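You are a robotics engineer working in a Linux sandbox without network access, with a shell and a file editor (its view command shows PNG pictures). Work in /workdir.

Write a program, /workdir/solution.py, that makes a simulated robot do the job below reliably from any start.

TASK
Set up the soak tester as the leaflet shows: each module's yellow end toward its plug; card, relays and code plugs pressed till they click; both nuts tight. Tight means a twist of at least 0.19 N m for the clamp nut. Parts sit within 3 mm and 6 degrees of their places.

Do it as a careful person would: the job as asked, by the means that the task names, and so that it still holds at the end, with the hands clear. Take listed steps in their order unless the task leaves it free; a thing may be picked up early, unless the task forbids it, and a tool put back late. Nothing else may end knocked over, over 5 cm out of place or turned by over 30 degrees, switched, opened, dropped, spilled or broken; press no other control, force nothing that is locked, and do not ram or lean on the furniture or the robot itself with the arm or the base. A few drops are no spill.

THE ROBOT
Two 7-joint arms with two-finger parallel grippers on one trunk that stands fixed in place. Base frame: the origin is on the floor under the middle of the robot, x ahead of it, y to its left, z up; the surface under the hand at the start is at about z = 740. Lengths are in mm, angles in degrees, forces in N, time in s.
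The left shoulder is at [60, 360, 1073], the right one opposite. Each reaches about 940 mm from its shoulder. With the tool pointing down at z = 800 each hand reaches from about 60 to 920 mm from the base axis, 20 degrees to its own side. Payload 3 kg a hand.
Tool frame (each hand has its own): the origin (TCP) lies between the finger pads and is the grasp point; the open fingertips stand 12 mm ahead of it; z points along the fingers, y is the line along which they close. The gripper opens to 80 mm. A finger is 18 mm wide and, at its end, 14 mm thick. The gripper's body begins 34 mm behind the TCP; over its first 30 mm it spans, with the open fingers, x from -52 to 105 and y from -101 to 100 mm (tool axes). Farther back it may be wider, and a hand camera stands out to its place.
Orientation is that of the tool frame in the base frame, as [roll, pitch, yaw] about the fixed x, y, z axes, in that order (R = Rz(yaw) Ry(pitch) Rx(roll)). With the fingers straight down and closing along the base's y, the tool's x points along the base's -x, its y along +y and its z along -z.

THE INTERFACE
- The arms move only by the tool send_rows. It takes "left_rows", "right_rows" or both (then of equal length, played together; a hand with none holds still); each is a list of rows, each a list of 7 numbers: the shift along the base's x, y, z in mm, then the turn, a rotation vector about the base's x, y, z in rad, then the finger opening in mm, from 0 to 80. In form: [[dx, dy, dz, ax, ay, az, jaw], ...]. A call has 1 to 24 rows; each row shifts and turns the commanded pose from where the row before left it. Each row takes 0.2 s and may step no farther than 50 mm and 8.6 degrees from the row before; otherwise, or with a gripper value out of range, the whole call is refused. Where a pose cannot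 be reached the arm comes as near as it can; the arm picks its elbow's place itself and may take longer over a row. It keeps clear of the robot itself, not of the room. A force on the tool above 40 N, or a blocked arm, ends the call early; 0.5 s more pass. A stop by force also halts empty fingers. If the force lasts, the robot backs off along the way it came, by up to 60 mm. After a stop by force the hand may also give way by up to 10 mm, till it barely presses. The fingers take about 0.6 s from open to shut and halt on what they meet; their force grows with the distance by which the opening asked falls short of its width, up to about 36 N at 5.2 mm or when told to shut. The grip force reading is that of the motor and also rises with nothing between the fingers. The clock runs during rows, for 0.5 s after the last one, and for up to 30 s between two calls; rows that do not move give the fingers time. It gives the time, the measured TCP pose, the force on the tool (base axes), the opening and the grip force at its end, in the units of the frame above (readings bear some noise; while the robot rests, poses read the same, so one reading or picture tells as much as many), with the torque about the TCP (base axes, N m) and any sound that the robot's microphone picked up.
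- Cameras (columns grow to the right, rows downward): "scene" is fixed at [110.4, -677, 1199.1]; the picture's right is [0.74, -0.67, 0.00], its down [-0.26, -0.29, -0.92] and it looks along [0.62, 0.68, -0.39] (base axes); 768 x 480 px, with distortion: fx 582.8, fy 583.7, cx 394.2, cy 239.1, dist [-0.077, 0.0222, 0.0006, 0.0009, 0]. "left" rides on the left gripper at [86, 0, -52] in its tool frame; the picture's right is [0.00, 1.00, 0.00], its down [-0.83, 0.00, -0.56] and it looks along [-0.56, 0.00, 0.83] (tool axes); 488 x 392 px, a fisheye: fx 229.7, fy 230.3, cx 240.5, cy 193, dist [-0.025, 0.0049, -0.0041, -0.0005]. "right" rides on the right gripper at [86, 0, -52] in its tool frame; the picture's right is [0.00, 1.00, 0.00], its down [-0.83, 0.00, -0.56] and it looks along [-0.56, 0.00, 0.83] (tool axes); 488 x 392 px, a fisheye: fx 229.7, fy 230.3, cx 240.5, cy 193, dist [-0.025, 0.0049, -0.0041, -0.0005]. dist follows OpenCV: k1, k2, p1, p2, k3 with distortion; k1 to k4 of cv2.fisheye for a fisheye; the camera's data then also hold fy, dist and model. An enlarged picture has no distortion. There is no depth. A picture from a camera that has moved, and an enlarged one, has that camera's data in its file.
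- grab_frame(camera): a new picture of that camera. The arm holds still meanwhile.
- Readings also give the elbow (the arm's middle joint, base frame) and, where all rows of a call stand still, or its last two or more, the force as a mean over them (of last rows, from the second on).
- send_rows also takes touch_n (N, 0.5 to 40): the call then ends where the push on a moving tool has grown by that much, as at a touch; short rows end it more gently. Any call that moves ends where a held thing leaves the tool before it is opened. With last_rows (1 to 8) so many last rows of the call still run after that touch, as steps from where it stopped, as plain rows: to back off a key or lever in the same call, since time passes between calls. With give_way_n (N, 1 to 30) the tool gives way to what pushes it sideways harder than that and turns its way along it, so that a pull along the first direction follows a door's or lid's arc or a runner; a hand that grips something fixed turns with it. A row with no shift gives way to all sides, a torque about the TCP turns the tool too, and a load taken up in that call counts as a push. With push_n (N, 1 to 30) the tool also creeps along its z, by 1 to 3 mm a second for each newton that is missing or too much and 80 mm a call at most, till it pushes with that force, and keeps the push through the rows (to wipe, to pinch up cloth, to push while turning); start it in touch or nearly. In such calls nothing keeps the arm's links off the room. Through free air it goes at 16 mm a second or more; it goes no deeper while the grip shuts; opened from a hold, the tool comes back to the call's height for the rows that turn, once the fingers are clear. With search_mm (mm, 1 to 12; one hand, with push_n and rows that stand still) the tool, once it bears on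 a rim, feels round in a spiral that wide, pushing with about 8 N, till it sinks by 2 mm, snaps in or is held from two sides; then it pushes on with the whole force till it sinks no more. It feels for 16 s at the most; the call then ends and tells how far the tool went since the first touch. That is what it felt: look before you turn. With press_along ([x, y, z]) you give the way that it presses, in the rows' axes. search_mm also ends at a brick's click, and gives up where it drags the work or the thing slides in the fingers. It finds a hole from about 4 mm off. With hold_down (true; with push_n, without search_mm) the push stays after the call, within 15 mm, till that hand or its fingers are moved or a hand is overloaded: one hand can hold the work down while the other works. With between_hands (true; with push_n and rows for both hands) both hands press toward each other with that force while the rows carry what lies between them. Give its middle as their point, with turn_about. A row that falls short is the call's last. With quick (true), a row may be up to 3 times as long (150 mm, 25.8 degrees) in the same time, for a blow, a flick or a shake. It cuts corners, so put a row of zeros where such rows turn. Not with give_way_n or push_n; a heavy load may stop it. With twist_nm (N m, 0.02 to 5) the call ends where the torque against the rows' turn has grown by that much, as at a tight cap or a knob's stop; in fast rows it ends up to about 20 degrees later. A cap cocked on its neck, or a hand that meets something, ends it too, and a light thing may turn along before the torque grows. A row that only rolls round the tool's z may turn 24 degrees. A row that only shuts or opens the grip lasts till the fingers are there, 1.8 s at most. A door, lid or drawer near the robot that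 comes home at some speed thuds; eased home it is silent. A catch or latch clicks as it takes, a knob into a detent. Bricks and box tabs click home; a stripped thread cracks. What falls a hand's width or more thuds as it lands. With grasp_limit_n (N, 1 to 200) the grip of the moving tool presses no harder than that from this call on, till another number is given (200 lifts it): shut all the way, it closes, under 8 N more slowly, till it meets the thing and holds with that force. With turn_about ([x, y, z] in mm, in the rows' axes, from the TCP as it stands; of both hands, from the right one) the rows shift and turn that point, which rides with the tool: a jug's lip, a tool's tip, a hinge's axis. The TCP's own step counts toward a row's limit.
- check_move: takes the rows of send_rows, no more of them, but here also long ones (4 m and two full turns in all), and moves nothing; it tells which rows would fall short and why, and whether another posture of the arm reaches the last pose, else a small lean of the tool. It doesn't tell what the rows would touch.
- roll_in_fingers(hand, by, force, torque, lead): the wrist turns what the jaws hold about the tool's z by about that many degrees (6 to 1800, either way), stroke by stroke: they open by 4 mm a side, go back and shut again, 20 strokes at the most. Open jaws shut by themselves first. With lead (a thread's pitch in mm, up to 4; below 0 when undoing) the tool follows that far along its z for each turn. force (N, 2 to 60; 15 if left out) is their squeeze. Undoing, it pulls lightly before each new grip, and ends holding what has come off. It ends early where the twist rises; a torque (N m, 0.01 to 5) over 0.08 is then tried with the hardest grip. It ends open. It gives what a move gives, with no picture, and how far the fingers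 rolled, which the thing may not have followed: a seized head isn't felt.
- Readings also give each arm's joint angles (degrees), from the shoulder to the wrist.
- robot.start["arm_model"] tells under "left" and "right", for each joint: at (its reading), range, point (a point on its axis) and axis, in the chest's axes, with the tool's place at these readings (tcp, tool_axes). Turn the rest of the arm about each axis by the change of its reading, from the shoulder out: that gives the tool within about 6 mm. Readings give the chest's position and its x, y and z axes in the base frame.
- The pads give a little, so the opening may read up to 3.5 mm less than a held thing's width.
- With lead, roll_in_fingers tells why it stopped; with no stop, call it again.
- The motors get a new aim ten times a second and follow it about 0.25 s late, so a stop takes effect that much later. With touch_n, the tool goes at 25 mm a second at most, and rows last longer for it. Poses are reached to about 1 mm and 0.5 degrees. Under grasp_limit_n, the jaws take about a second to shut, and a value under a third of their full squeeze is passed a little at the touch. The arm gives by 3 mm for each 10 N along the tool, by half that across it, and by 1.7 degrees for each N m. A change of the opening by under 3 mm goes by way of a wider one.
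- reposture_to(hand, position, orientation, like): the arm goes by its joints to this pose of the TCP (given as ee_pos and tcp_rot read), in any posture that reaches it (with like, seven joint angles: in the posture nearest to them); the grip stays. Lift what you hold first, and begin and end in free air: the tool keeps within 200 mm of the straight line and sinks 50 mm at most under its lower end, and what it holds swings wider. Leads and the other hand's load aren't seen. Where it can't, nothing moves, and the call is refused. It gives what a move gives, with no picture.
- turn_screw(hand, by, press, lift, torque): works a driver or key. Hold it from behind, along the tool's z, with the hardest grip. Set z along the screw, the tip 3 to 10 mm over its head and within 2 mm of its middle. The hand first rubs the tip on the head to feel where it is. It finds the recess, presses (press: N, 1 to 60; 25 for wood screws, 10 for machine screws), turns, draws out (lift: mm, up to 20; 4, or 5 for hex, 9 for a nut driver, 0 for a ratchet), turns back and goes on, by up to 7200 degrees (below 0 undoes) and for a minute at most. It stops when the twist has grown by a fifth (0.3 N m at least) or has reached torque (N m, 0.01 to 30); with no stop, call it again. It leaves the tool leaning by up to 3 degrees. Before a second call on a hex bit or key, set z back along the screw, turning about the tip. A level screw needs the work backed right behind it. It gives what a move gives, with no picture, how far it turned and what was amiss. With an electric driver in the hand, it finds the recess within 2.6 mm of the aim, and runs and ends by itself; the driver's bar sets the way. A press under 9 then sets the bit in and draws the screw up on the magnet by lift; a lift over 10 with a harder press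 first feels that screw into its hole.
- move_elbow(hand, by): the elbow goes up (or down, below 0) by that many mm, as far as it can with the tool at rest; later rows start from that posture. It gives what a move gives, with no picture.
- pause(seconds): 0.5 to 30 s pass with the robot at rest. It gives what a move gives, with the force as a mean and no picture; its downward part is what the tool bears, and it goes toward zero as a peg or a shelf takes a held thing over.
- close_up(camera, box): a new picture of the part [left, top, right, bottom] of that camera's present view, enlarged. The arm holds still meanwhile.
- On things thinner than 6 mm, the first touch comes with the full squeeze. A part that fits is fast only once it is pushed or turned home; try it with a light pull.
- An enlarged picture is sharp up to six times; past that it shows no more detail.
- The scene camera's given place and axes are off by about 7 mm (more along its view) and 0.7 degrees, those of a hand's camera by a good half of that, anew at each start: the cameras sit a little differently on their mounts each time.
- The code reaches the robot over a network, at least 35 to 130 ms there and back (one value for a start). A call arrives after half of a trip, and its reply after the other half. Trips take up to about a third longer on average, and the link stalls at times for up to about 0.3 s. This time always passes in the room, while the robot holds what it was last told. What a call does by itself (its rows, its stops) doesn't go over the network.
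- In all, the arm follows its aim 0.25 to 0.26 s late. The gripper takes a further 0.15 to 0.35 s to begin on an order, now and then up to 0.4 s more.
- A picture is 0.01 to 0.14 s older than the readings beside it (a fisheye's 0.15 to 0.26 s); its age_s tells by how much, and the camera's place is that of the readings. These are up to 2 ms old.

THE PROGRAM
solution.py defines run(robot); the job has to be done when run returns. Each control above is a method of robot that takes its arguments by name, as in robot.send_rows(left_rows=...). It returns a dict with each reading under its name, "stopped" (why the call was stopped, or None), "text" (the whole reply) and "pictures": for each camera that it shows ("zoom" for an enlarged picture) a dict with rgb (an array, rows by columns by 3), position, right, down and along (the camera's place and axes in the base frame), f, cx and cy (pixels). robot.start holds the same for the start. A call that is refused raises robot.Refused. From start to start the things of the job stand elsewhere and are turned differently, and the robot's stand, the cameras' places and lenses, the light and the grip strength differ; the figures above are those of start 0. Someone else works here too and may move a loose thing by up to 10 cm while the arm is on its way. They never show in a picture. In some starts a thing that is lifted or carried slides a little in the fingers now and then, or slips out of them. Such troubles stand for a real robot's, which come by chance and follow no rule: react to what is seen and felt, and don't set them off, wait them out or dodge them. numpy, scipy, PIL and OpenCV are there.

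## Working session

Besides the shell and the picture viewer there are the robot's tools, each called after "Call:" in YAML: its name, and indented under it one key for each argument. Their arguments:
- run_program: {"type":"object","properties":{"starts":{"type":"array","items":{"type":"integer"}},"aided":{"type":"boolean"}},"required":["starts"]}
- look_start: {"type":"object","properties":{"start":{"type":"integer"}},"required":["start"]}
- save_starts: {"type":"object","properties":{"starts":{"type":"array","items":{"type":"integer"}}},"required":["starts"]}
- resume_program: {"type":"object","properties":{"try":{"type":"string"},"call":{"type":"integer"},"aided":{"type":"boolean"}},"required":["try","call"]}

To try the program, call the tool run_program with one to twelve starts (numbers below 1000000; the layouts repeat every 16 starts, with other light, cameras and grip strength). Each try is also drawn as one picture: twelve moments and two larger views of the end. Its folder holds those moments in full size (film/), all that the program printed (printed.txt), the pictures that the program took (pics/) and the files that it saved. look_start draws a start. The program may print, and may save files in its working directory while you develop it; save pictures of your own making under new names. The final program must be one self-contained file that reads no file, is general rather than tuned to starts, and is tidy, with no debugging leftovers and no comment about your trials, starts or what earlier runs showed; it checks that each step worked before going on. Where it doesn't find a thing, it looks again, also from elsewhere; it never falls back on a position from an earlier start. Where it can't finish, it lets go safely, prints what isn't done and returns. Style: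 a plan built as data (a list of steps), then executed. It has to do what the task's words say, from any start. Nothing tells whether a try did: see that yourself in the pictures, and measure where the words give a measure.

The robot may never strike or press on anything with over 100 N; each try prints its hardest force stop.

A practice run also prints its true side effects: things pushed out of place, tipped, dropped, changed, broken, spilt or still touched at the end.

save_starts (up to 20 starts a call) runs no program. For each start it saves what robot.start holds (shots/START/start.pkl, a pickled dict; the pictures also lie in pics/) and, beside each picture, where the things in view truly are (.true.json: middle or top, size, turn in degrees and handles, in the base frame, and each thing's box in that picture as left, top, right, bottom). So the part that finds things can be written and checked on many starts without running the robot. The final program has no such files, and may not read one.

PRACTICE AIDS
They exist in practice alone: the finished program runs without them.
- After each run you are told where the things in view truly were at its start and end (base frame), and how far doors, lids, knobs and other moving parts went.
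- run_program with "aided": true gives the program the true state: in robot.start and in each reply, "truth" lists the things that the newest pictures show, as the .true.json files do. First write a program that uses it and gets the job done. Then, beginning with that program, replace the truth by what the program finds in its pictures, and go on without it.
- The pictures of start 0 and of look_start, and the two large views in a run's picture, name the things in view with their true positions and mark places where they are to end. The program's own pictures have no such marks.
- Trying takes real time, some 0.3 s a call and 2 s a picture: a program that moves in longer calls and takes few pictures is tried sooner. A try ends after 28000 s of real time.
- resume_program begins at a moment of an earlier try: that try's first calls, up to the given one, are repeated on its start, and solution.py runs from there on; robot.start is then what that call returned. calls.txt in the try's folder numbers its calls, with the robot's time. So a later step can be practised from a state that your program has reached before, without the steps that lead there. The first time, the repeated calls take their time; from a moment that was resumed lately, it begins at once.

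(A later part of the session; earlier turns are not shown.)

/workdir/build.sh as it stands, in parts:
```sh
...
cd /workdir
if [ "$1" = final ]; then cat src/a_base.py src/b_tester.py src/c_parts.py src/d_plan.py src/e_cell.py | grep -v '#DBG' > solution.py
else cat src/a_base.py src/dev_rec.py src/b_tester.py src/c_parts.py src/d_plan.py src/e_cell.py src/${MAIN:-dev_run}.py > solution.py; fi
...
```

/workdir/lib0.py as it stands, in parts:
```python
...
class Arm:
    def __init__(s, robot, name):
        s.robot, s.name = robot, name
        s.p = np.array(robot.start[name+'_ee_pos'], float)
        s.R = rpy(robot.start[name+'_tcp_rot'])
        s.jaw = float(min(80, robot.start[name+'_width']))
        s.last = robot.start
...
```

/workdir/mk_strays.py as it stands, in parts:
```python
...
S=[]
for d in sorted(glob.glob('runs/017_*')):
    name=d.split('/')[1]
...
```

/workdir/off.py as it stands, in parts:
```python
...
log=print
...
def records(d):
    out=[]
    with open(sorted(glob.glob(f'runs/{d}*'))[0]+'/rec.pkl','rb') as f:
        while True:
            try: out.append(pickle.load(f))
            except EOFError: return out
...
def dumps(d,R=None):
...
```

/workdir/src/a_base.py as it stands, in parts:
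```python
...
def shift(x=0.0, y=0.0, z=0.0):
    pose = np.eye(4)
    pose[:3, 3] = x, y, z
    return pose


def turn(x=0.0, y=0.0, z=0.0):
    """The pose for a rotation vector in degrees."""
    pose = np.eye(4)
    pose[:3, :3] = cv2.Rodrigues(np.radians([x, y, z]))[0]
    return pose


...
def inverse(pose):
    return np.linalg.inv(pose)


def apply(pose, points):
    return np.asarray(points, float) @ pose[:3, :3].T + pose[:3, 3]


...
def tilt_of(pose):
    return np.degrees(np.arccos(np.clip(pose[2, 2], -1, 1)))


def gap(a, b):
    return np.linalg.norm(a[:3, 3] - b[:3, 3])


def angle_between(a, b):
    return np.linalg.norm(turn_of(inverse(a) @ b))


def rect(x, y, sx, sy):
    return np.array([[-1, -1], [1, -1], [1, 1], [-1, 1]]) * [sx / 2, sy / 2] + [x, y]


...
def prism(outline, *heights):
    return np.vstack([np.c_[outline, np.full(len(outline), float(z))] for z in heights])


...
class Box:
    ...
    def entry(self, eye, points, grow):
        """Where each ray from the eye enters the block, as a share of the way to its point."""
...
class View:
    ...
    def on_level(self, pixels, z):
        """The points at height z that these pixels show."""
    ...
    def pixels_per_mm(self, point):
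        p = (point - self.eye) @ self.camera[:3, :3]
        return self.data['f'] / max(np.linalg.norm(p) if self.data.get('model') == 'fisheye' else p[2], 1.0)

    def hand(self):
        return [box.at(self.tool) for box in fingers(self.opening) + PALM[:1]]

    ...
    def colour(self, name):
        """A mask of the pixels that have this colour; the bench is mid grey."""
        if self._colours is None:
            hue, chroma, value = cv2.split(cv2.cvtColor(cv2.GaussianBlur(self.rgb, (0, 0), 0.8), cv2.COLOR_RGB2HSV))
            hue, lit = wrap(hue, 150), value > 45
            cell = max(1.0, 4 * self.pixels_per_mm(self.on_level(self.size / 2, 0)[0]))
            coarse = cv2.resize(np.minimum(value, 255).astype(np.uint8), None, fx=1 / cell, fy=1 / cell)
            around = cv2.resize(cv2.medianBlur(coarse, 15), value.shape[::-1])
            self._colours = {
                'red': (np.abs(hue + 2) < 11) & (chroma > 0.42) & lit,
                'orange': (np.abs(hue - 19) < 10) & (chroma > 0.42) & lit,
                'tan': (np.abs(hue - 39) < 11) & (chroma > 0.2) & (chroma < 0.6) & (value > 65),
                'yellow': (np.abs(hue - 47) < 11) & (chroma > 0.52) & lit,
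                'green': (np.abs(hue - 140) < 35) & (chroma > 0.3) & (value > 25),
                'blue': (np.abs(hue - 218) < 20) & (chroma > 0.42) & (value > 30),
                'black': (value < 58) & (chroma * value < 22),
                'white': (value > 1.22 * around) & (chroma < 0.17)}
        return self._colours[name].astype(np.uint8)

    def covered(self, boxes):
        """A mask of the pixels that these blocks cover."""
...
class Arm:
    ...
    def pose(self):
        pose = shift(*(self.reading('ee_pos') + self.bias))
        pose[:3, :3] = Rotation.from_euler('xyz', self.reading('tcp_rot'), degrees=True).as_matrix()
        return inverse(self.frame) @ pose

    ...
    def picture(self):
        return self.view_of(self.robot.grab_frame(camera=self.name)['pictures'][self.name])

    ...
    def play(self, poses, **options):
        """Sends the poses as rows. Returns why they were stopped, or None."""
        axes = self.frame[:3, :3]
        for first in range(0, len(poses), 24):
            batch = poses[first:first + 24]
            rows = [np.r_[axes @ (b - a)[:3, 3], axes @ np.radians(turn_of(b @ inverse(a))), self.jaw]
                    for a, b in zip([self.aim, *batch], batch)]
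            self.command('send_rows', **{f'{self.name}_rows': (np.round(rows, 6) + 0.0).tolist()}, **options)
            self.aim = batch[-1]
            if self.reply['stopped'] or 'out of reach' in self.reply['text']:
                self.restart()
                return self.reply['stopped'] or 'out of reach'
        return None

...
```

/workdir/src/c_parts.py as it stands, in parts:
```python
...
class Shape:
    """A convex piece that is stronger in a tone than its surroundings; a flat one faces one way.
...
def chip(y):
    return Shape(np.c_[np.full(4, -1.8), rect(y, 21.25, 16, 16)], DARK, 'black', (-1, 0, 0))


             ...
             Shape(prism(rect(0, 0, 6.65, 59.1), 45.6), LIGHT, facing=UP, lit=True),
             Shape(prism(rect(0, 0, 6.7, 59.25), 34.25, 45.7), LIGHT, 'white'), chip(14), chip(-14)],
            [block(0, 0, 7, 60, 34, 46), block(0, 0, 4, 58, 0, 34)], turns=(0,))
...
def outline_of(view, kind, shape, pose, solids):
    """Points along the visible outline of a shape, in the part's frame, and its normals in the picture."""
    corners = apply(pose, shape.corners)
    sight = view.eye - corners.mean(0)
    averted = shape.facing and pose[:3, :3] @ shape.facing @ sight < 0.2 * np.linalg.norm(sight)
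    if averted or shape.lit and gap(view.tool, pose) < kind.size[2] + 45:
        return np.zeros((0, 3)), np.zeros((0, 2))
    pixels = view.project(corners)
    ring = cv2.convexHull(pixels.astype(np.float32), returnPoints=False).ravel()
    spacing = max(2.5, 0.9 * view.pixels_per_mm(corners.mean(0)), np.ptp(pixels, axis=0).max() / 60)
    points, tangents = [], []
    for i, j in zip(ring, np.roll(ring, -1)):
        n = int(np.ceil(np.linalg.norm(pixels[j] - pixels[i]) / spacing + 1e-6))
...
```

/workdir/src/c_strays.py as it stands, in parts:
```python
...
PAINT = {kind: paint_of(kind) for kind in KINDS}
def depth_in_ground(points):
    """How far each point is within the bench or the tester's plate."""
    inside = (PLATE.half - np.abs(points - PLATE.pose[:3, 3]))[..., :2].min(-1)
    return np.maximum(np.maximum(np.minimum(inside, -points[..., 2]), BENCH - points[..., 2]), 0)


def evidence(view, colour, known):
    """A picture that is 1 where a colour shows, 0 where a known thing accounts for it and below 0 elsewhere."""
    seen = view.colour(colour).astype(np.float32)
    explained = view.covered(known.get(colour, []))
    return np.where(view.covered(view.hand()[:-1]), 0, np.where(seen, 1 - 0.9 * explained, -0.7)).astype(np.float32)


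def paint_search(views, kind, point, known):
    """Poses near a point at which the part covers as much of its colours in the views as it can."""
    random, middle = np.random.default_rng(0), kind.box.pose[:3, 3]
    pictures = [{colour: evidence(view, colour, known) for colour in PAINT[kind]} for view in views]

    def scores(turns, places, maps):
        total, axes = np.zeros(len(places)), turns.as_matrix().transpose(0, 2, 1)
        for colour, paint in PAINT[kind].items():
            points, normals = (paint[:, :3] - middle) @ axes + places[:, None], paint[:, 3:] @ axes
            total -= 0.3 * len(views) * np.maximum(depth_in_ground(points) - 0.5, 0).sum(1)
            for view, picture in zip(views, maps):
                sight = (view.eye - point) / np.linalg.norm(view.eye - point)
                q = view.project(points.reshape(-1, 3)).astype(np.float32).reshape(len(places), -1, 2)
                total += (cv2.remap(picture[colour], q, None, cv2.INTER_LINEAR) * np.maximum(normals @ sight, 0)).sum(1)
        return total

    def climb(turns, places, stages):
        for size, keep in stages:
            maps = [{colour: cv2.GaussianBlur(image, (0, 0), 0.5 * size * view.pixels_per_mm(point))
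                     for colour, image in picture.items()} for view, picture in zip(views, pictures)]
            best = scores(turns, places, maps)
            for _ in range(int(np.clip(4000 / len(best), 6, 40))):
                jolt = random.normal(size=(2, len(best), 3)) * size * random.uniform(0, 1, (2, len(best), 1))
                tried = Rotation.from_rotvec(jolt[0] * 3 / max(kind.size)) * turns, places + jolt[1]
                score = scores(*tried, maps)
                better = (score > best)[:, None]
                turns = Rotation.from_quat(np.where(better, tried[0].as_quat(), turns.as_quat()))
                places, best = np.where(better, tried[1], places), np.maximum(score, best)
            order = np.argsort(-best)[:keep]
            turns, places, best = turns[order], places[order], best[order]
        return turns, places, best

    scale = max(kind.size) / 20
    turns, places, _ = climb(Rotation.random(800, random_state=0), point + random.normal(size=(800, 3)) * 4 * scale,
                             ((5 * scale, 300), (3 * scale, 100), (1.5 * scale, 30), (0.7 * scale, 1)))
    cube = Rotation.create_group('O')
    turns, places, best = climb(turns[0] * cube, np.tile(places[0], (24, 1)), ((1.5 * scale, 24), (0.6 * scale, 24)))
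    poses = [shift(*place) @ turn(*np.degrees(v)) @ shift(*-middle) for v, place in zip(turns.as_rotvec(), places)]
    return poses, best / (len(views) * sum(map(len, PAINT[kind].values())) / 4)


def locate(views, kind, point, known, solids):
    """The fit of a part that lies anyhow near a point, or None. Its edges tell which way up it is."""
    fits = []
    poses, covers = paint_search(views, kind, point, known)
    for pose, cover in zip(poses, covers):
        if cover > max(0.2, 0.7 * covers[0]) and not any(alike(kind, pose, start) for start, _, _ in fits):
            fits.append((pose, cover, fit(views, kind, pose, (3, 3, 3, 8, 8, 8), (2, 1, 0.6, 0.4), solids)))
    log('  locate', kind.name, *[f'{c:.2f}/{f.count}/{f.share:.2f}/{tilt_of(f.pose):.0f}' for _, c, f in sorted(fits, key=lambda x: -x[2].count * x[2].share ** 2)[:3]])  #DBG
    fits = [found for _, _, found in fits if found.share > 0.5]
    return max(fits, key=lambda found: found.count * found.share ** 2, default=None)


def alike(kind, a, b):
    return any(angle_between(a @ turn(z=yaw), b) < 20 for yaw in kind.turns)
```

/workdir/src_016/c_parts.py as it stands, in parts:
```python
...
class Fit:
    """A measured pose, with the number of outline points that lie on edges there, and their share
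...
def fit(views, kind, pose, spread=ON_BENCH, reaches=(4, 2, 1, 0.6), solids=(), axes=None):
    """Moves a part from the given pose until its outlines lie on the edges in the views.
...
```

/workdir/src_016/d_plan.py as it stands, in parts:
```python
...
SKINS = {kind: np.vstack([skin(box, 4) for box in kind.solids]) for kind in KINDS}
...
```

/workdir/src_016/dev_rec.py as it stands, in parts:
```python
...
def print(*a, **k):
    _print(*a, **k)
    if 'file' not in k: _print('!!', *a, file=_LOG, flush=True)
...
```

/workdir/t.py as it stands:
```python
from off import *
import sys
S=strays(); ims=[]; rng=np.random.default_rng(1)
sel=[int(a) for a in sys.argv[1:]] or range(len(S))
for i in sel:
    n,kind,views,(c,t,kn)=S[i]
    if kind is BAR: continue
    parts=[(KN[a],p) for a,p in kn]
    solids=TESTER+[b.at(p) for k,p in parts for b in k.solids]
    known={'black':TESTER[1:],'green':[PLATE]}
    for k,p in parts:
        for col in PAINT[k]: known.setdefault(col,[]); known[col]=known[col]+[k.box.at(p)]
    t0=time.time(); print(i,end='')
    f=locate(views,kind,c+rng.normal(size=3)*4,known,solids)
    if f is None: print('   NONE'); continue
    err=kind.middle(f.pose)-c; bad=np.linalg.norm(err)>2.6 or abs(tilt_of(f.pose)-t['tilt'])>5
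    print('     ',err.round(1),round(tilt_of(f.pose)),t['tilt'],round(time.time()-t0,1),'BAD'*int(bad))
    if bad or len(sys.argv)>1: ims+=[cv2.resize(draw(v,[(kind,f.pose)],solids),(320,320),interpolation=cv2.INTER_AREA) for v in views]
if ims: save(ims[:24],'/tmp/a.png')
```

View /tmp/a.png

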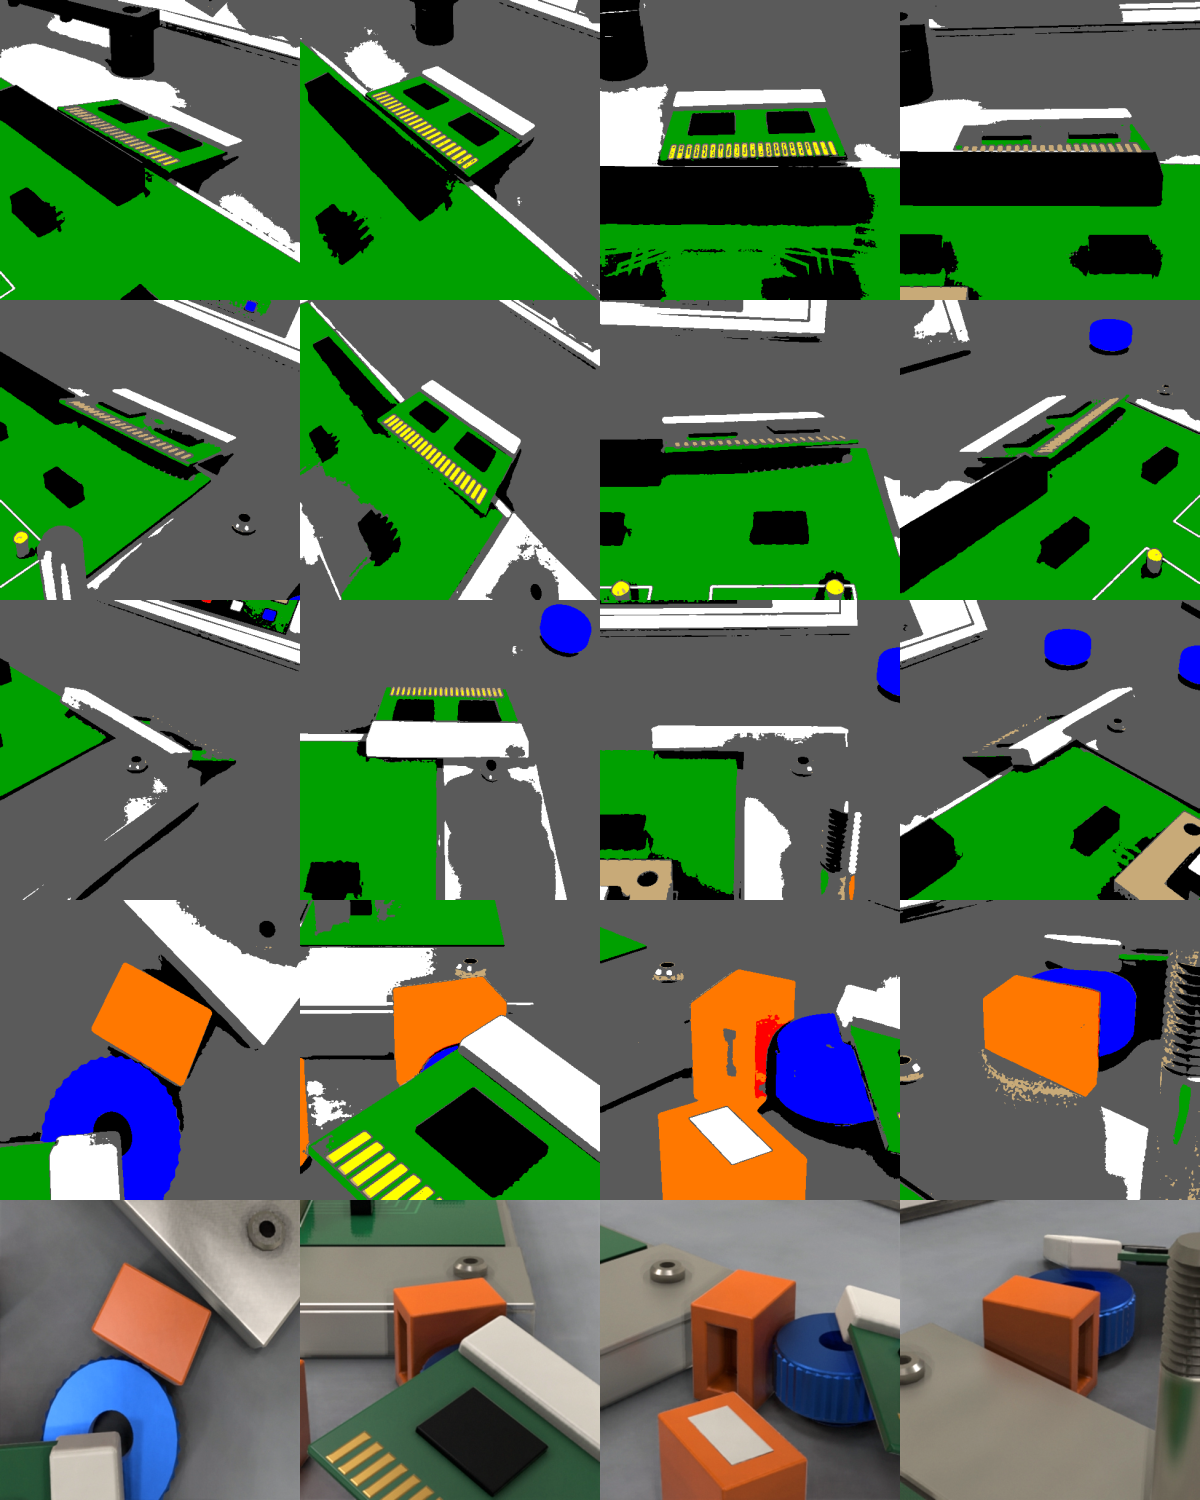

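```bash
cd /workdir && python - <<'E'
p='src/c_strays.py'; s=open(p).read()
a=s.index('def evidence'); b=s.index('    def scores')
s=s[:a]+'''def evidence(view, kind, point, known, solids):
    """For each of the part's colours a picture that speaks for or against the part showing there.

    It is near 0 where a known thing has that colour or may hide the part.
    """
    grid = np.mgrid[:view.size[1]:8, :view.size[0]:8][::-1].transpose(1, 2, 0) + 3.5
    level = view.on_level(grid.reshape(-1, 2), point[2])
    hidden = np.min([box.entry(view.eye, level, 0.5) for box in solids + view.hand()], axis=0) < 1
    against = cv2.resize(0.7 * (hidden.reshape(grid.shape[:2]) - 1.0), view.size)
    return {colour: np.where(view.colour(colour), 1 - 0.9 * view.covered(known[colour]), against).astype(np.float32)
            for colour in PAINT[kind]}


def paint_search(views, kind, point, known, solids):
    """Poses near a point at which the part covers as much of its colours in the views as it can."""
    random, middle = np.random.default_rng(0), kind.box.pose[:3, 3]
    pictures = [evidence(view, kind, point, known, solids) for view in views]

'''+s[b:]
s=s.replace("paint_search(views, kind, point, known)\n","paint_search(views, kind, point, known, solids)\n")
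s=s.replace("cover > max(0.2, 0.7 * covers[0])","cover > max(0.1, 0.7 * covers[0])")
open(p,'w').write(s)
p='src/c_parts.py'; s=open(p).read()
s=s.replace("LIGHT, 'white'), chip(14), chip(-14)],","LIGHT, 'white'), chip(14), chip(-14),\n             Shape(prism(rect(0, 0, 1.7, 55), 1, 7), None, 'gold')],")
s=s.replace("    averted = shape.facing and","    averted = not shape.tone or shape.facing and")
open(p,'w').write(s)
p='src/a_base.py'; s=open(p).read()
s=s.replace("""                'green': (""","""                'gold': cv2.dilate(np.uint8((np.abs(hue - 42) < 15) & (chroma > 0.3) & lit), np.ones((7, 7))),
                'green': (""")
open(p,'w').write(s)
E
sed -i "s/known={'black':TESTER\[1:\],'green':\[PLATE\]}/import collections; known=collections.defaultdict(list,black=TESTER[1:],green=[PLATE])/; s/known.setdefault(col,\[\]); //" t.py
python t.py 3 32 44 14 13 18 23 36 52 10 12 | cut -c1-150
```

```text
3  locate card 0.24/898/0.89/106 0.28/129/0.25/99
      [ 0.1 -0.6 -0.5] 106 106 3.2 
32  locate card
   NONE
44  locate card 0.18/81/0.17/78 0.13/116/0.13/74 0.17/133/0.12/90
   NONE
14  locate relay 0.70/350/0.97/90 0.55/323/0.89/90 0.54/188/0.41/1
      [ 0.3  1.1 -0.1] 90 90 6.1 
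13  locate card 0.51/968/0.83/86
      [0.2 0.4 0.3] 86 86 3.3 
18  locate card 0.25/1440/0.79/9
      [1.5 0.9 0. ] 9 10 3.4 
23  locate card 0.59/1015/0.80/85
      [-0.7 -0.1 -0.9] 85 85 2.9 
36  locate card 0.57/1004/0.80/85
      [-0.9  0.3 -0.8] 85 85 3.7 
52  locate card 0.47/1025/0.80/86
      [-0.4 -1.4  0.2] 86 85 3.5 
10  locate module 0.37/194/0.62/92 0.38/106/0.31/171 0.32/96/0.30/131
      [ 0.1  0.2 -0.3] 92 90 3.2 
12  locate module 0.59/235/0.86/97 0.50/198/0.68/88 0.56/168/0.60/107
      [ 1.   0.9 -0.2] 97 90 3.3 BAD
```

```bash
cd /workdir && python - <<'E'
p='src/c_strays.py'; s=open(p).read()
a=s.index('    def climb')
s=s[:a]+'''    scale = max(kind.size) / 20
    turns, places = Rotation.random(1200, random_state=0), point + random.normal(size=(1200, 3)) * 4 * scale
    for size, rounds, keep in ((4, 8, 500), (2.5, 12, 200), (1.5, 20, 80), (0.7, 30, 80)):
        maps = [{colour: cv2.GaussianBlur(image, (0, 0), 0.4 * size * view.pixels_per_mm(point))
                 for colour, image in picture.items()} for view, picture in zip(views, pictures)]
        best = scores(turns, places, maps)
        for _ in range(rounds):
            jolt = random.normal(size=(2, len(best), 3)) * size * random.uniform(0, 1, (2, len(best), 1))
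            tried = Rotation.from_rotvec(0.15 * jolt[0]) * turns, places + scale * jolt[1]
            score = scores(*tried, maps)
            better = (score > best)[:, None]
            turns = Rotation.from_quat(np.where(better, tried[0].as_quat(), turns.as_quat()))
            places, best = np.where(better, tried[1], places), np.maximum(score, best)
        order = np.argsort(-best)[:keep]
        turns, places, best = turns[order], places[order], best[order]
    poses = []
    for v, place, score in zip(turns.as_rotvec(), places, best):
        pose = shift(*place) @ turn(*np.degrees(v)) @ shift(*-middle)
        if score > 0.6 * best[0] > 0 and not any(alike(kind, pose, other) for other in poses):
            poses.append(pose)
    return poses[:12]


def alike(kind, a, b):
    return any(angle_between(a @ turn(z=yaw), b) < 15 for yaw in kind.turns) and gap(a, b) < 5


def mix_ups(kind, pose):
    """The other ways in which the part would fill about the same space."""
    poses = [pose]
    for v in Rotation.create_group('O').as_rotvec(degrees=True):
        other = pose @ kind.box.pose @ turn(*v) @ inverse(kind.box.pose)
        if (np.abs(np.abs(turn(*v)[:3, :3]) @ kind.size - kind.size).max() < 3.5
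                and not any(alike(kind, other, p) for p in poses)):
            poses.append(other)
    return poses


def locate(views, kind, point, known, solids):
    """The pose of a part that lies anyhow near a point, or None. Its edges tell which way up it is."""
    def best_of(poses):
        fits = [fit(views, kind, pose, (3, 3, 3, 8, 8, 8), (3, 2, 1, 0.6, 0.4), solids) for pose in poses]
        fits = [found for found in fits if depth_in_ground(apply(found.pose, SKINS[kind])).max() < 3]
        log('  locate', kind.name, *[f'{f.count}/{f.share:.2f}/{tilt_of(f.pose):.0f}' for f in sorted(fits, key=lambda f: -f.count * f.share ** 2)[:2]], end='')  #DBG
        return max(fits, key=lambda found: found.count * found.share ** 2, default=Fit(shift(*point)))

    found = best_of(paint_search(views, kind, point, known, solids))
    found = best_of(mix_ups(kind, found.pose))
    return found.pose if found.share > 0.6 else None
'''
open(p,'w').write(s)
E
sed -i "s/f.pose/f/g" t.py
python t.py | cut -c1-150 | sed 's/locate [a-z ]*//g'
```

```text
0  741/0.99/0 741/0.99/0  741/0.99/0 573/0.98/180      [ 0.2 -0.2  0. ] 0 0 7.4 
1  835/1.00/0 835/1.00/0  835/1.00/0 676/1.00/180      [-0.9 -1.3  0.8] 0 0 6.2 
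2  443/0.95/2 431/0.92/3  429/0.92/3 147/0.70/176      [ 0.1 -0.3 -0.8] 3 0 4.8 
3  899/0.89/106 546/0.95/105  898/0.89/106 545/0.94/105      [ 0.1 -0.6 -0.5] 106 106 7.5 
4  579/1.00/1 579/1.00/1  578/1.00/1 435/0.75/179      [-0.4 -0.4  0.1] 1 0 5.8 
5  514/0.98/90 513/0.98/90  513/0.98/90 467/0.89/89      [-0.4 -0.2 -0. ] 90 90 6.7 
6  520/0.99/1 520/0.99/1  520/0.99/1 390/0.75/179      [-0.8 -0.1  0.2] 1 0 5.6 
7  298/0.96/3 290/0.94/0  300/0.96/3 285/0.65/176      [-0.3 -0.7  0.4] 3 0 7.9 
9  792/1.00/0 792/1.00/0  792/1.00/0 635/1.00/180      [0.4 0.7 0.4] 0 0 5.9 
10  240/0.76/94 240/0.76/94  368/0.87/88 228/0.77/94      [ 0.6  0.1 -0.3] 88 90 4.4 
11  555/0.98/1 555/0.98/1  554/0.98/1 287/0.83/178      [-0.3 -0.4 -0.9] 1 0 4.9 
12  236/0.87/97 222/0.74/91  236/0.87/97 199/0.72/96      [ 1.   0.9 -0.2] 97 90 3.9 BAD
13  970/0.83/86 969/0.83/86  969/0.83/86 618/0.89/85      [0.2 0.4 0.3] 86 86 3.5 
14  350/0.97/90 350/0.97/90  350/0.97/90 323/0.89/90      [ 0.3  1.1 -0.1] 90 90 5.3 
15  572/1.00/0 571/1.00/0  571/1.00/0 431/0.75/180      [-0.1  0.6 -0.1] 0 0 6.3 
16  287/0.93/3 286/0.93/1  287/0.93/3 278/0.65/177      [0.1 0.7 0.5] 3 0 6.1 
17  289/0.99/90 289/0.99/90  289/0.99/90 246/0.81/94      [ 0.6 -0.2 -0.4] 90 90 4.8 
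18  1454/0.80/9 1448/0.79/9  1457/0.80/9 1070/0.81/9      [1.5 0.9 0. ] 9 10 3.9 
19  574/1.00/0 574/1.00/0  574/1.00/0 444/0.77/180      [ 0.5  0.1 -0.3] 0 0 5.1 
20  574/1.00/0 574/1.00/0  574/1.00/0 427/0.75/180      [-0.   0.1 -0.2] 0 0 5.4 
21  802/0.94/19 802/0.94/19  802/0.94/19 628/0.92/161      [-0.6 -0.9 -1. ] 19 19 6.5 
22  242/0.89/179 242/0.88/179  236/0.87/179 236/0.87/179      [-0.3  0.5  1.3] 179 180 4.9 
23  1015/0.80/85  1017/0.80/85 656/0.88/85      [-0.7 -0.1 -0.9] 85 85 3.5 
24  527/0.94/2 514/0.92/2  513/0.92/2 393/0.71/179      [-0.4 -0.7 -0.9] 2 0 6.6 
25  570/1.00/1 570/1.00/1  570/1.00/1 431/0.76/179      [-0.4  0.7 -0. ] 1 0 6.1 
26  322/0.91/89 321/0.91/89  320/0.91/89 280/0.88/92      [-0.4  0.2  0.2] 89 90 6.4 
28  799/1.00/23 799/1.00/23  799/1.00/23 645/1.00/157      [ 0.7 -0.3  0.6] 23 23 6.1 
29  714/0.92/19 713/0.91/19  713/0.92/19 565/0.90/161      [ 0.5 -1.   0.1] 19 19 7.0 
30  421/1.00/0 421/1.00/0  421/1.00/0 141/0.70/179      [ 0.4  0.1 -1.2] 0 0 3.8 
31  467/1.00/0 467/1.00/0  467/1.00/0 199/0.84/179      [ 0.5 -0.3 -0.3] 0 0 3.8 
32  747/0.87/113  747/0.87/113 472/0.93/113      [ 0.4 -0.  -0.9] 113 113 3.5 
34  796/1.00/0 796/1.00/0  796/1.00/0 630/1.00/180      [-0.8  0.3  0.4] 0 0 6.0 
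35  814/1.00/0 814/1.00/0  813/1.00/0 649/1.00/180      [-1.   0.4  0.7] 0 0 7.2 
36  1004/0.80/85 642/0.86/85  1004/0.80/85 642/0.86/85      [-0.9  0.3 -0.8] 85 85 3.9 
37  549/0.95/1 549/0.95/1  549/0.95/1 384/0.66/179      [-0.7  0.2  0. ] 1 0 4.9 
38  491/0.93/66 490/0.93/66  489/0.93/66 437/0.83/113      [-0.2 -0.2  0.6] 66 66 6.5 
39  533/1.00/0 533/1.00/0  533/1.00/0 392/0.74/180      [-0.7  0.4  0. ] 0 0 7.4 
40  365/0.99/89 365/0.99/89  365/0.99/89 288/0.84/91      [-0.5  0.3  0.6] 89 90 6.1 
41  306/0.98/1 303/0.98/2  309/0.99/1 270/0.63/178      [-0.7 -0.5  0.5] 1 0 5.7 
43  769/1.00/0 769/1.00/0  769/1.00/0 606/1.00/180      [ 0.3 -0.4  0.7] 0 0 5.6 
44  1077/0.87/59 372/0.72/125  1068/0.86/59 999/0.88/59      [-0.5 -0.7 -0.2] 59 61 5.7 
45  491/0.94/90 490/0.94/90  490/0.94/90 433/0.83/90      [-0.2 -0.1 -0.1] 90 90 6.0 
46  414/0.93/90 347/0.77/89  414/0.93/90 347/0.77/89      [-0.1 -0.1  0.1] 90 90 6.1 
47  579/1.00/1 579/1.00/1  579/1.00/1 430/0.75/179      [-0.7 -1.1  0.1] 1 0 4.5 
48  300/0.98/1 269/0.63/176  299/0.98/1 265/0.62/176      [ 0.2 -0.1  0.4] 1 0 5.5 
49  286/1.00/92 286/1.00/92  286/1.00/92 262/0.80/88      [ 0.3 -0.4 -0.7] 92 90 5.8 
51  541/0.95/1 541/0.95/1  542/0.95/1 260/0.76/178      [ 1.1 -0.7 -1.5] 1 0 4.9 
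52  1027/0.80/86 1026/0.80/86  1027/0.80/86 636/0.83/86      [-0.4 -1.4  0.2] 86 85 3.7 
53  537/0.96/33 537/0.96/33  537/0.96/33 406/0.72/147      [-0.4 -0.6 -0.4] 33 33 4.7 
54  480/0.98/90 480/0.98/90  479/0.98/90 425/0.87/90      [-0.2 -0.8 -0.3] 90 90 5.2 
55  304/0.99/0 302/0.98/1  304/0.99/0 274/0.63/176      [ 0.1 -0.8  0.2] 0 0 6.0 
```

```bash
cd /workdir && cat > t2.py <<'E'
from off import *
import re
for d in sorted(glob.glob('runs/017_*')):
    name=d.split('/')[1]; R=records(name)
    for i,(n,kw,r) in enumerate(R):
        if 'out of reach' in r.get('text',''):
            a='left' if 'left_rows' in kw else 'right'
            t=r['text']; k=t.index('out of reach')
            print(name[9:],i,a,len(kw[a+'_rows']),np.round(r[a+'_ee_pos']),np.round(r[a+'_tcp_rot']),np.round(r[a+'_joint angles']),'|',t[max(k-60,0):k+230].replace('\n',' ')); 
am=R[0][2]['arm_model']; print(json.dumps(am['right'])[:1500])
E
python t2.py | cut -c1-900
```

```text
0 148 left 11 [826. 156. 864.] [ 180.    5. -153.] [164. -91. -90.  54. -95.  88.  64.] | 2, 87.9, 64.2] left_elbow: [387.1, 369.2, 1069.6] left hand out of reach, approached as far as the arm can: row 8 (row 8: joint 1 at its end (1 is at the shoulder); short by 7.0 mm and 1.0 degrees) right_ee_pos: [479.3, -468.9, 1020.0] right_tcp_rot: [-179.9, 0.2, -180.0] right_wrist_force
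0 204 left 24 [781.  47. 822.] [180.  12. 176.] [ 164.  -97.  -89.   68. -106.   80.   48.] | 2, 80.2, 48.4] left_elbow: [384.1, 369.0, 1034.4] left hand out of reach, approached as far as the arm can: row 21 (row 21: joint 1, 2 at its end (1 is at the shoulder); short by 19.0 mm and 1.0 degrees) right_ee_pos: [480.7, -469.4, 1019.3] right_tcp_rot: [179.9, 0.0, -180.0] right_wrist_
0 536 right 16 [745. -26. 830.] [-180.    8.  -90.] [164. -94. -91.  68. -88.  81. -39.] | 1.1, -38.9] right_elbow: [386.9, -369.6, 1048.9] right hand out of reach, approached as far as the arm can: row 14 (row 14: joint 1 at its end (1 is at the shoulder); short by 15.0 mm and 0.0 degrees) right joints allow a turn about the tool's z of: [150.0, -170.0] chest position: [0.1, -0
0 579 right 12 [590.  54. 812.] [-180.   -7.  172.] [164. -98. -89.  87. -91.  92.  79.] | 92.3, 78.8] right_elbow: [382.5, -367.5, 1027.0] right hand out of reach, approached as far as the arm can: row 4 (row 4: joint 1, 2 at its end (1 is at the shoulder); short by 22.0 mm and 3.0 degrees) right joints allow a turn about the tool's z of: [40.0, -280.0] chest position: [-0.0, -
0 610 right 8 [ 778. -227.  794.] [-180.   -0.   90.] [ 165.  -61. -144.   77.  -38.   55.  118.] | 4.9, 118.1] right_elbow: [369.4, -396.3, 1170.1] right hand out of reach, approached as far as the arm can: row 5 (row 5: joint 1, 7 at its end (1 is at the shoulder); short by 21.0 mm and 1.0 degrees) right joints allow a turn about the tool's z of: [0.0, -330.0] chest position: [-0.0, -0
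10 423 right 24 [800. -76. 796.] [180.  12. 178.] [ 164.  -99.  -90.   64. -107.   78.   51.] | 78.2, 50.6] right_elbow: [380.0, -367.3, 1024.0] right hand out of reach, approached as far as the arm can: row 22 (row 22: joint 1, 2 at its end (1 is at the shoulder); short by 13.0 mm and 1.0 degrees) right joints allow a turn about the tool's z of: [60.0, -260.0] chest position: [0.0, 
10 572 right 9 [568.  88. 943.] [180.   4. -90.] [164. -77. -92.  93. -76.  84. -14.] | 3.7, -13.8] right_elbow: [379.2, -365.5, 1140.2] right hand out of reach, approached as far as the arm can: row 2 (row 2: joint 1 at its end (1 is at the shoulder); short by 16.0 mm and 0.0 degrees) right joints allow a turn about the tool's z of: [130.0, -190.0] chest position: [0.0, -0.1
4 236 left 17 [727.  23. 786.] [180.   4. 178.] [ 164.  -98.  -91.   72. -101.   84.   55.] | 3, 84.0, 54.6] left_elbow: [382.9, 368.6, 1027.3] left hand out of reach, approached as far as the arm can: row 16 (row 16: joint 1, 2 at its end (1 is at the shoulder); short by 5.0 mm and 0.0 degrees) right_ee_pos: [480.9, -470.1, 1019.8] right_tcp_rot: [-180.0, 0.2, 180.0] right_wrist_f
4 247 left 9 [669.  11. 824.] [-180.   28. -135.] [ 164.  -98.  -89.   91. -124.  104.  116.] |  104.0, 115.6] left_elbow: [383.6, 370.5, 1025.0] left hand out of reach, approached as far as the arm can: row 7 (row 7: joint 1, 2 at its end (1 is at the shoulder); short by 7.0 mm and 2.0 degrees) right_ee_pos: [480.8, -469.9, 1019.9] right_tcp_rot: [-180.0, 0.2, 180.0] right_wrist_for
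4 279 left 20 [658. -23. 780.] [180.   0. 177.] [164. -98. -92.  80. -98.  86.  62.] | 3, 86.3, 62.0] left_elbow: [382.6, 366.7, 1020.9] left hand out of reach, approached as far as the arm can: row 15 (row 15: joint 1, 2 at its end (1 is at the shoulder); short by 17.0 mm and 1.0 degrees) right_ee_pos: [482.7, -470.0, 1018.8] right_tcp_rot: [179.9, 0.0, 179.9] right_wrist_f
4 344 left 18 [685. -40. 896.] [-180.   12.  176.] [164. -88. -90.  84. -98.  84.  64.] | 3, 83.9, 63.5] left_elbow: [384.5, 370.7, 1084.6] left hand out of reach, approached as far as the arm can: row 12 (row 12: joint 1 at its end (1 is at the shoulder); short by 22.0 mm and 1.0 degrees) right_ee_pos: [480.9, -469.1, 1019.7] right_tcp_rot: [-179.9, 0.1, 179.9] right_wrist_for
8 614 right 17 [756. -51. 829.] [-180.    4.  -90.] [164. -93. -92.  66. -90.  84. -41.] | 3.7, -40.7] right_elbow: [385.3, -368.9, 1051.3] right hand out of reach, approached as far as the arm can: row 12 (row 12: joint 1 at its end (1 is at the shoulder); short by 5.0 mm and 0.0 degrees) right joints allow a turn about the tool's z of: [160.0, -160.0] chest position: [-0.1, -0
8 652 right 7 [672.  11. 782.] [ 180.   -0. -180.] [164. -99. -92.  78. -98.  86.  62.] | 86.5, 62.4] right_elbow: [382.9, -371.5, 1026.9] right hand out of reach, approached as far as the arm can: row 1 (row 1: joint 1, 2 at its end (1 is at the shoulder); short by 5.0 mm and 0.0 degrees) right joints allow a turn about the tool's z of: [50.0, -270.0] chest position: [-0.1, -0
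{"at": [7.81, -23.94, 6.91, 138.56, 3.09, 65.26, 12.84], "range": [[-164.0, 164.0], [-99.0, 99.0], [-164.0, 164.0], [6.0, 174.0], [-164.0, 164.0], [-33.0, 179.0], [-209.0, 119.0]], "point": [[60.0, -360.0, 0.0], [60.0, -360.0, 0.0], [-67.1, -377.4, 288.8], [5.8, -357.4, 322.0], [378.4, -268.0, 236.2], [378.4, -268.0, 236.2], [464.2, -248.4, 129.2]], "axis": [[0.0, 0.0, 1.0], [-0.1358, 0.9907, 0.0], [-0.4021, -0.0551, 0.9139], [-0.2438, 0.9686, -0.0488], [0.8855, 0.2018, -0.4185], [-0.2221, 0.975, 0.0001], [0.0, 0.0, -1.0]], "slides": [false, false, false, false, false, false, false], "tcp": [464.2, -248.4, 29.2], "tool_axes": [[-1.0, 0.0, 0.0001], [0.0, 1.0, 0.0], [0.0, 0.0, -1.0]]}
```

```bash
cd /workdir && cat > t2.py <<'E'
from off import *
for d in sorted(glob.glob('runs/016_*'))[:12]+sorted(glob.glob('runs/017_*')):
    name=d.split('/')[1]; R=records(name); s=name
    for a in ('left','right'):
        J=np.array([r[a+'_joint angles'] for n,kw,r in R if a+'_joint angles' in r]); E=np.array([r[a+'_elbow'] for n,kw,r in R if a+'_elbow' in r])
        s+=f' | j1 {J[:,0].min():.0f}..{J[:,0].max():.0f} j2 {J[:,1].min():.0f}..{J[:,1].max():.0f} j3 {J[:,2].min():.0f}..{J[:,2].max():.0f} el {E[:,2].min():.0f}'
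    print(s)
R=records('017_start0')
for i in range(100,150):
    n,kw,r=R[i]
    if n=='send_rows' and 'left_rows' in kw: print(i,np.round(r['left_ee_pos']),np.round(r['left_tcp_rot']),np.round(r['left_joint angles']),np.round(r['left_elbow']))
E
python t2.py | cut -c1-200
```

```text
016_start16 | j1 -9..43 j2 -18..77 j3 -27..30 el 1065 | j1 -24..54 j2 -23..77 j3 -46..50 el 1068
016_start17 | j1 -6..42 j2 -16..72 j3 -16..24 el 1094 | j1 -20..37 j2 -18..72 j3 -15..29 el 1101
016_start18 | j1 -10..47 j2 -19..74 j3 -31..30 el 1084 | j1 -20..55 j2 -21..78 j3 -38..29 el 1063
016_start19 | j1 -34..42 j2 -17..76 j3 -12..32 el 1072 | j1 -17..62 j2 -24..81 j3 -48..29 el 1044
016_start21 | j1 -3..66 j2 -31..78 j3 -59..24 el 1074 | j1 -40..35 j2 -18..74 j3 -15..35 el 1082
016_start22 | j1 -12..42 j2 -18..70 j3 -24..30 el 1102 | j1 -33..55 j2 -17..81 j3 -31..35 el 1042
016_start24 | j1 -11..63 j2 -25..75 j3 -51..29 el 1083 | j1 -18..47 j2 -19..72 j3 -35..27 el 1089
016_start26 | j1 -8..68 j2 -31..79 j3 -60..30 el 1062 | j1 -24..58 j2 -20..74 j3 -39..26 el 1078
016_start28 | j1 -7..48 j2 -19..74 j3 -38..28 el 1080 | j1 -16..58 j2 -22..79 j3 -42..29 el 1058
016_start29 | j1 -11..50 j2 -21..74 j3 -42..26 el 1086 | j1 -22..35 j2 -16..73 j3 -14..30 el 1091
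016_start30 | j1 -18..60 j2 -27..78 j3 -53..29 el 1065 | j1 -51..40 j2 -19..74 j3 -28..45 el 1084
016_start31 | j1 -19..56 j2 -21..74 j3 -41..31 el 1085 | j1 -59..38 j2 -22..81 j3 -16..48 el 1048
017_start0 | j1 -4..164 j2 -97..77 j3 -143..38 el 1033 | j1 -13..165 j2 -98..79 j3 -144..30 el 1027
017_start10 | j1 -7..159 j2 -46..78 j3 -137..26 el 1066 | j1 -11..164 j2 -99..75 j3 -142..38 el 1024
017_start12 | j1 -6..47 j2 -19..74 j3 -33..26 el 1076 | j1 -14..112 j2 -26..81 j3 -128..29 el 1058
017_start2 | j1 -12..113 j2 -27..78 j3 -129..35 el 1067 | j1 -22..109 j2 -25..81 j3 -125..46 el 1054
017_start3 | j1 -20..66 j2 -29..78 j3 -57..27 el 1064 | j1 -11..102 j2 -32..82 j3 -119..42 el 1040
017_start4 | j1 -140..164 j2 -98..71 j3 -133..140 el 1021 | j1 -7..105 j2 -24..81 j3 -122..38 el 1072
017_start6 | j1 -137..41 j2 -73..73 j3 -20..143 el 1084 | j1 -10..164 j2 -99..79 j3 -123..43 el 999
017_start8 | j1 -13..164 j2 -89..78 j3 -131..26 el 1041 | j1 -26..164 j2 -99..75 j3 -132..43 el 1027
140 [726. 140. 836.] [-180.   30.   45.] [ 155.  -78. -114.   68.  -38.   80. -105.] [ 376.  424. 1109.]
142 [650. 141. 836.] [180.  30. 135.] [ 155.  -42. -143.  120.  -61.    3.   15.] [ 318.  426. 1261.]
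144 [744. 160. 851.] [-180.    0. -135.] [ 158.  -60. -128.   84.  -51.   62.   86.] [ 357.  410. 1191.]
146 [650.  64. 837.] [ 180.   30. -135.] [ 154.  -93.  -92.  103. -120.  104.  119.] [ 379.  426. 1055.]
148 [826. 156. 864.] [ 180.    5. -153.] [164. -91. -90.  54. -95.  88.  64.] [ 387.  369. 1070.]
149 [826. 156. 864.] [ 180.    5. -153.] [164. -91. -90.  54. -95.  88.  64.] [ 387.  369. 1070.]
```

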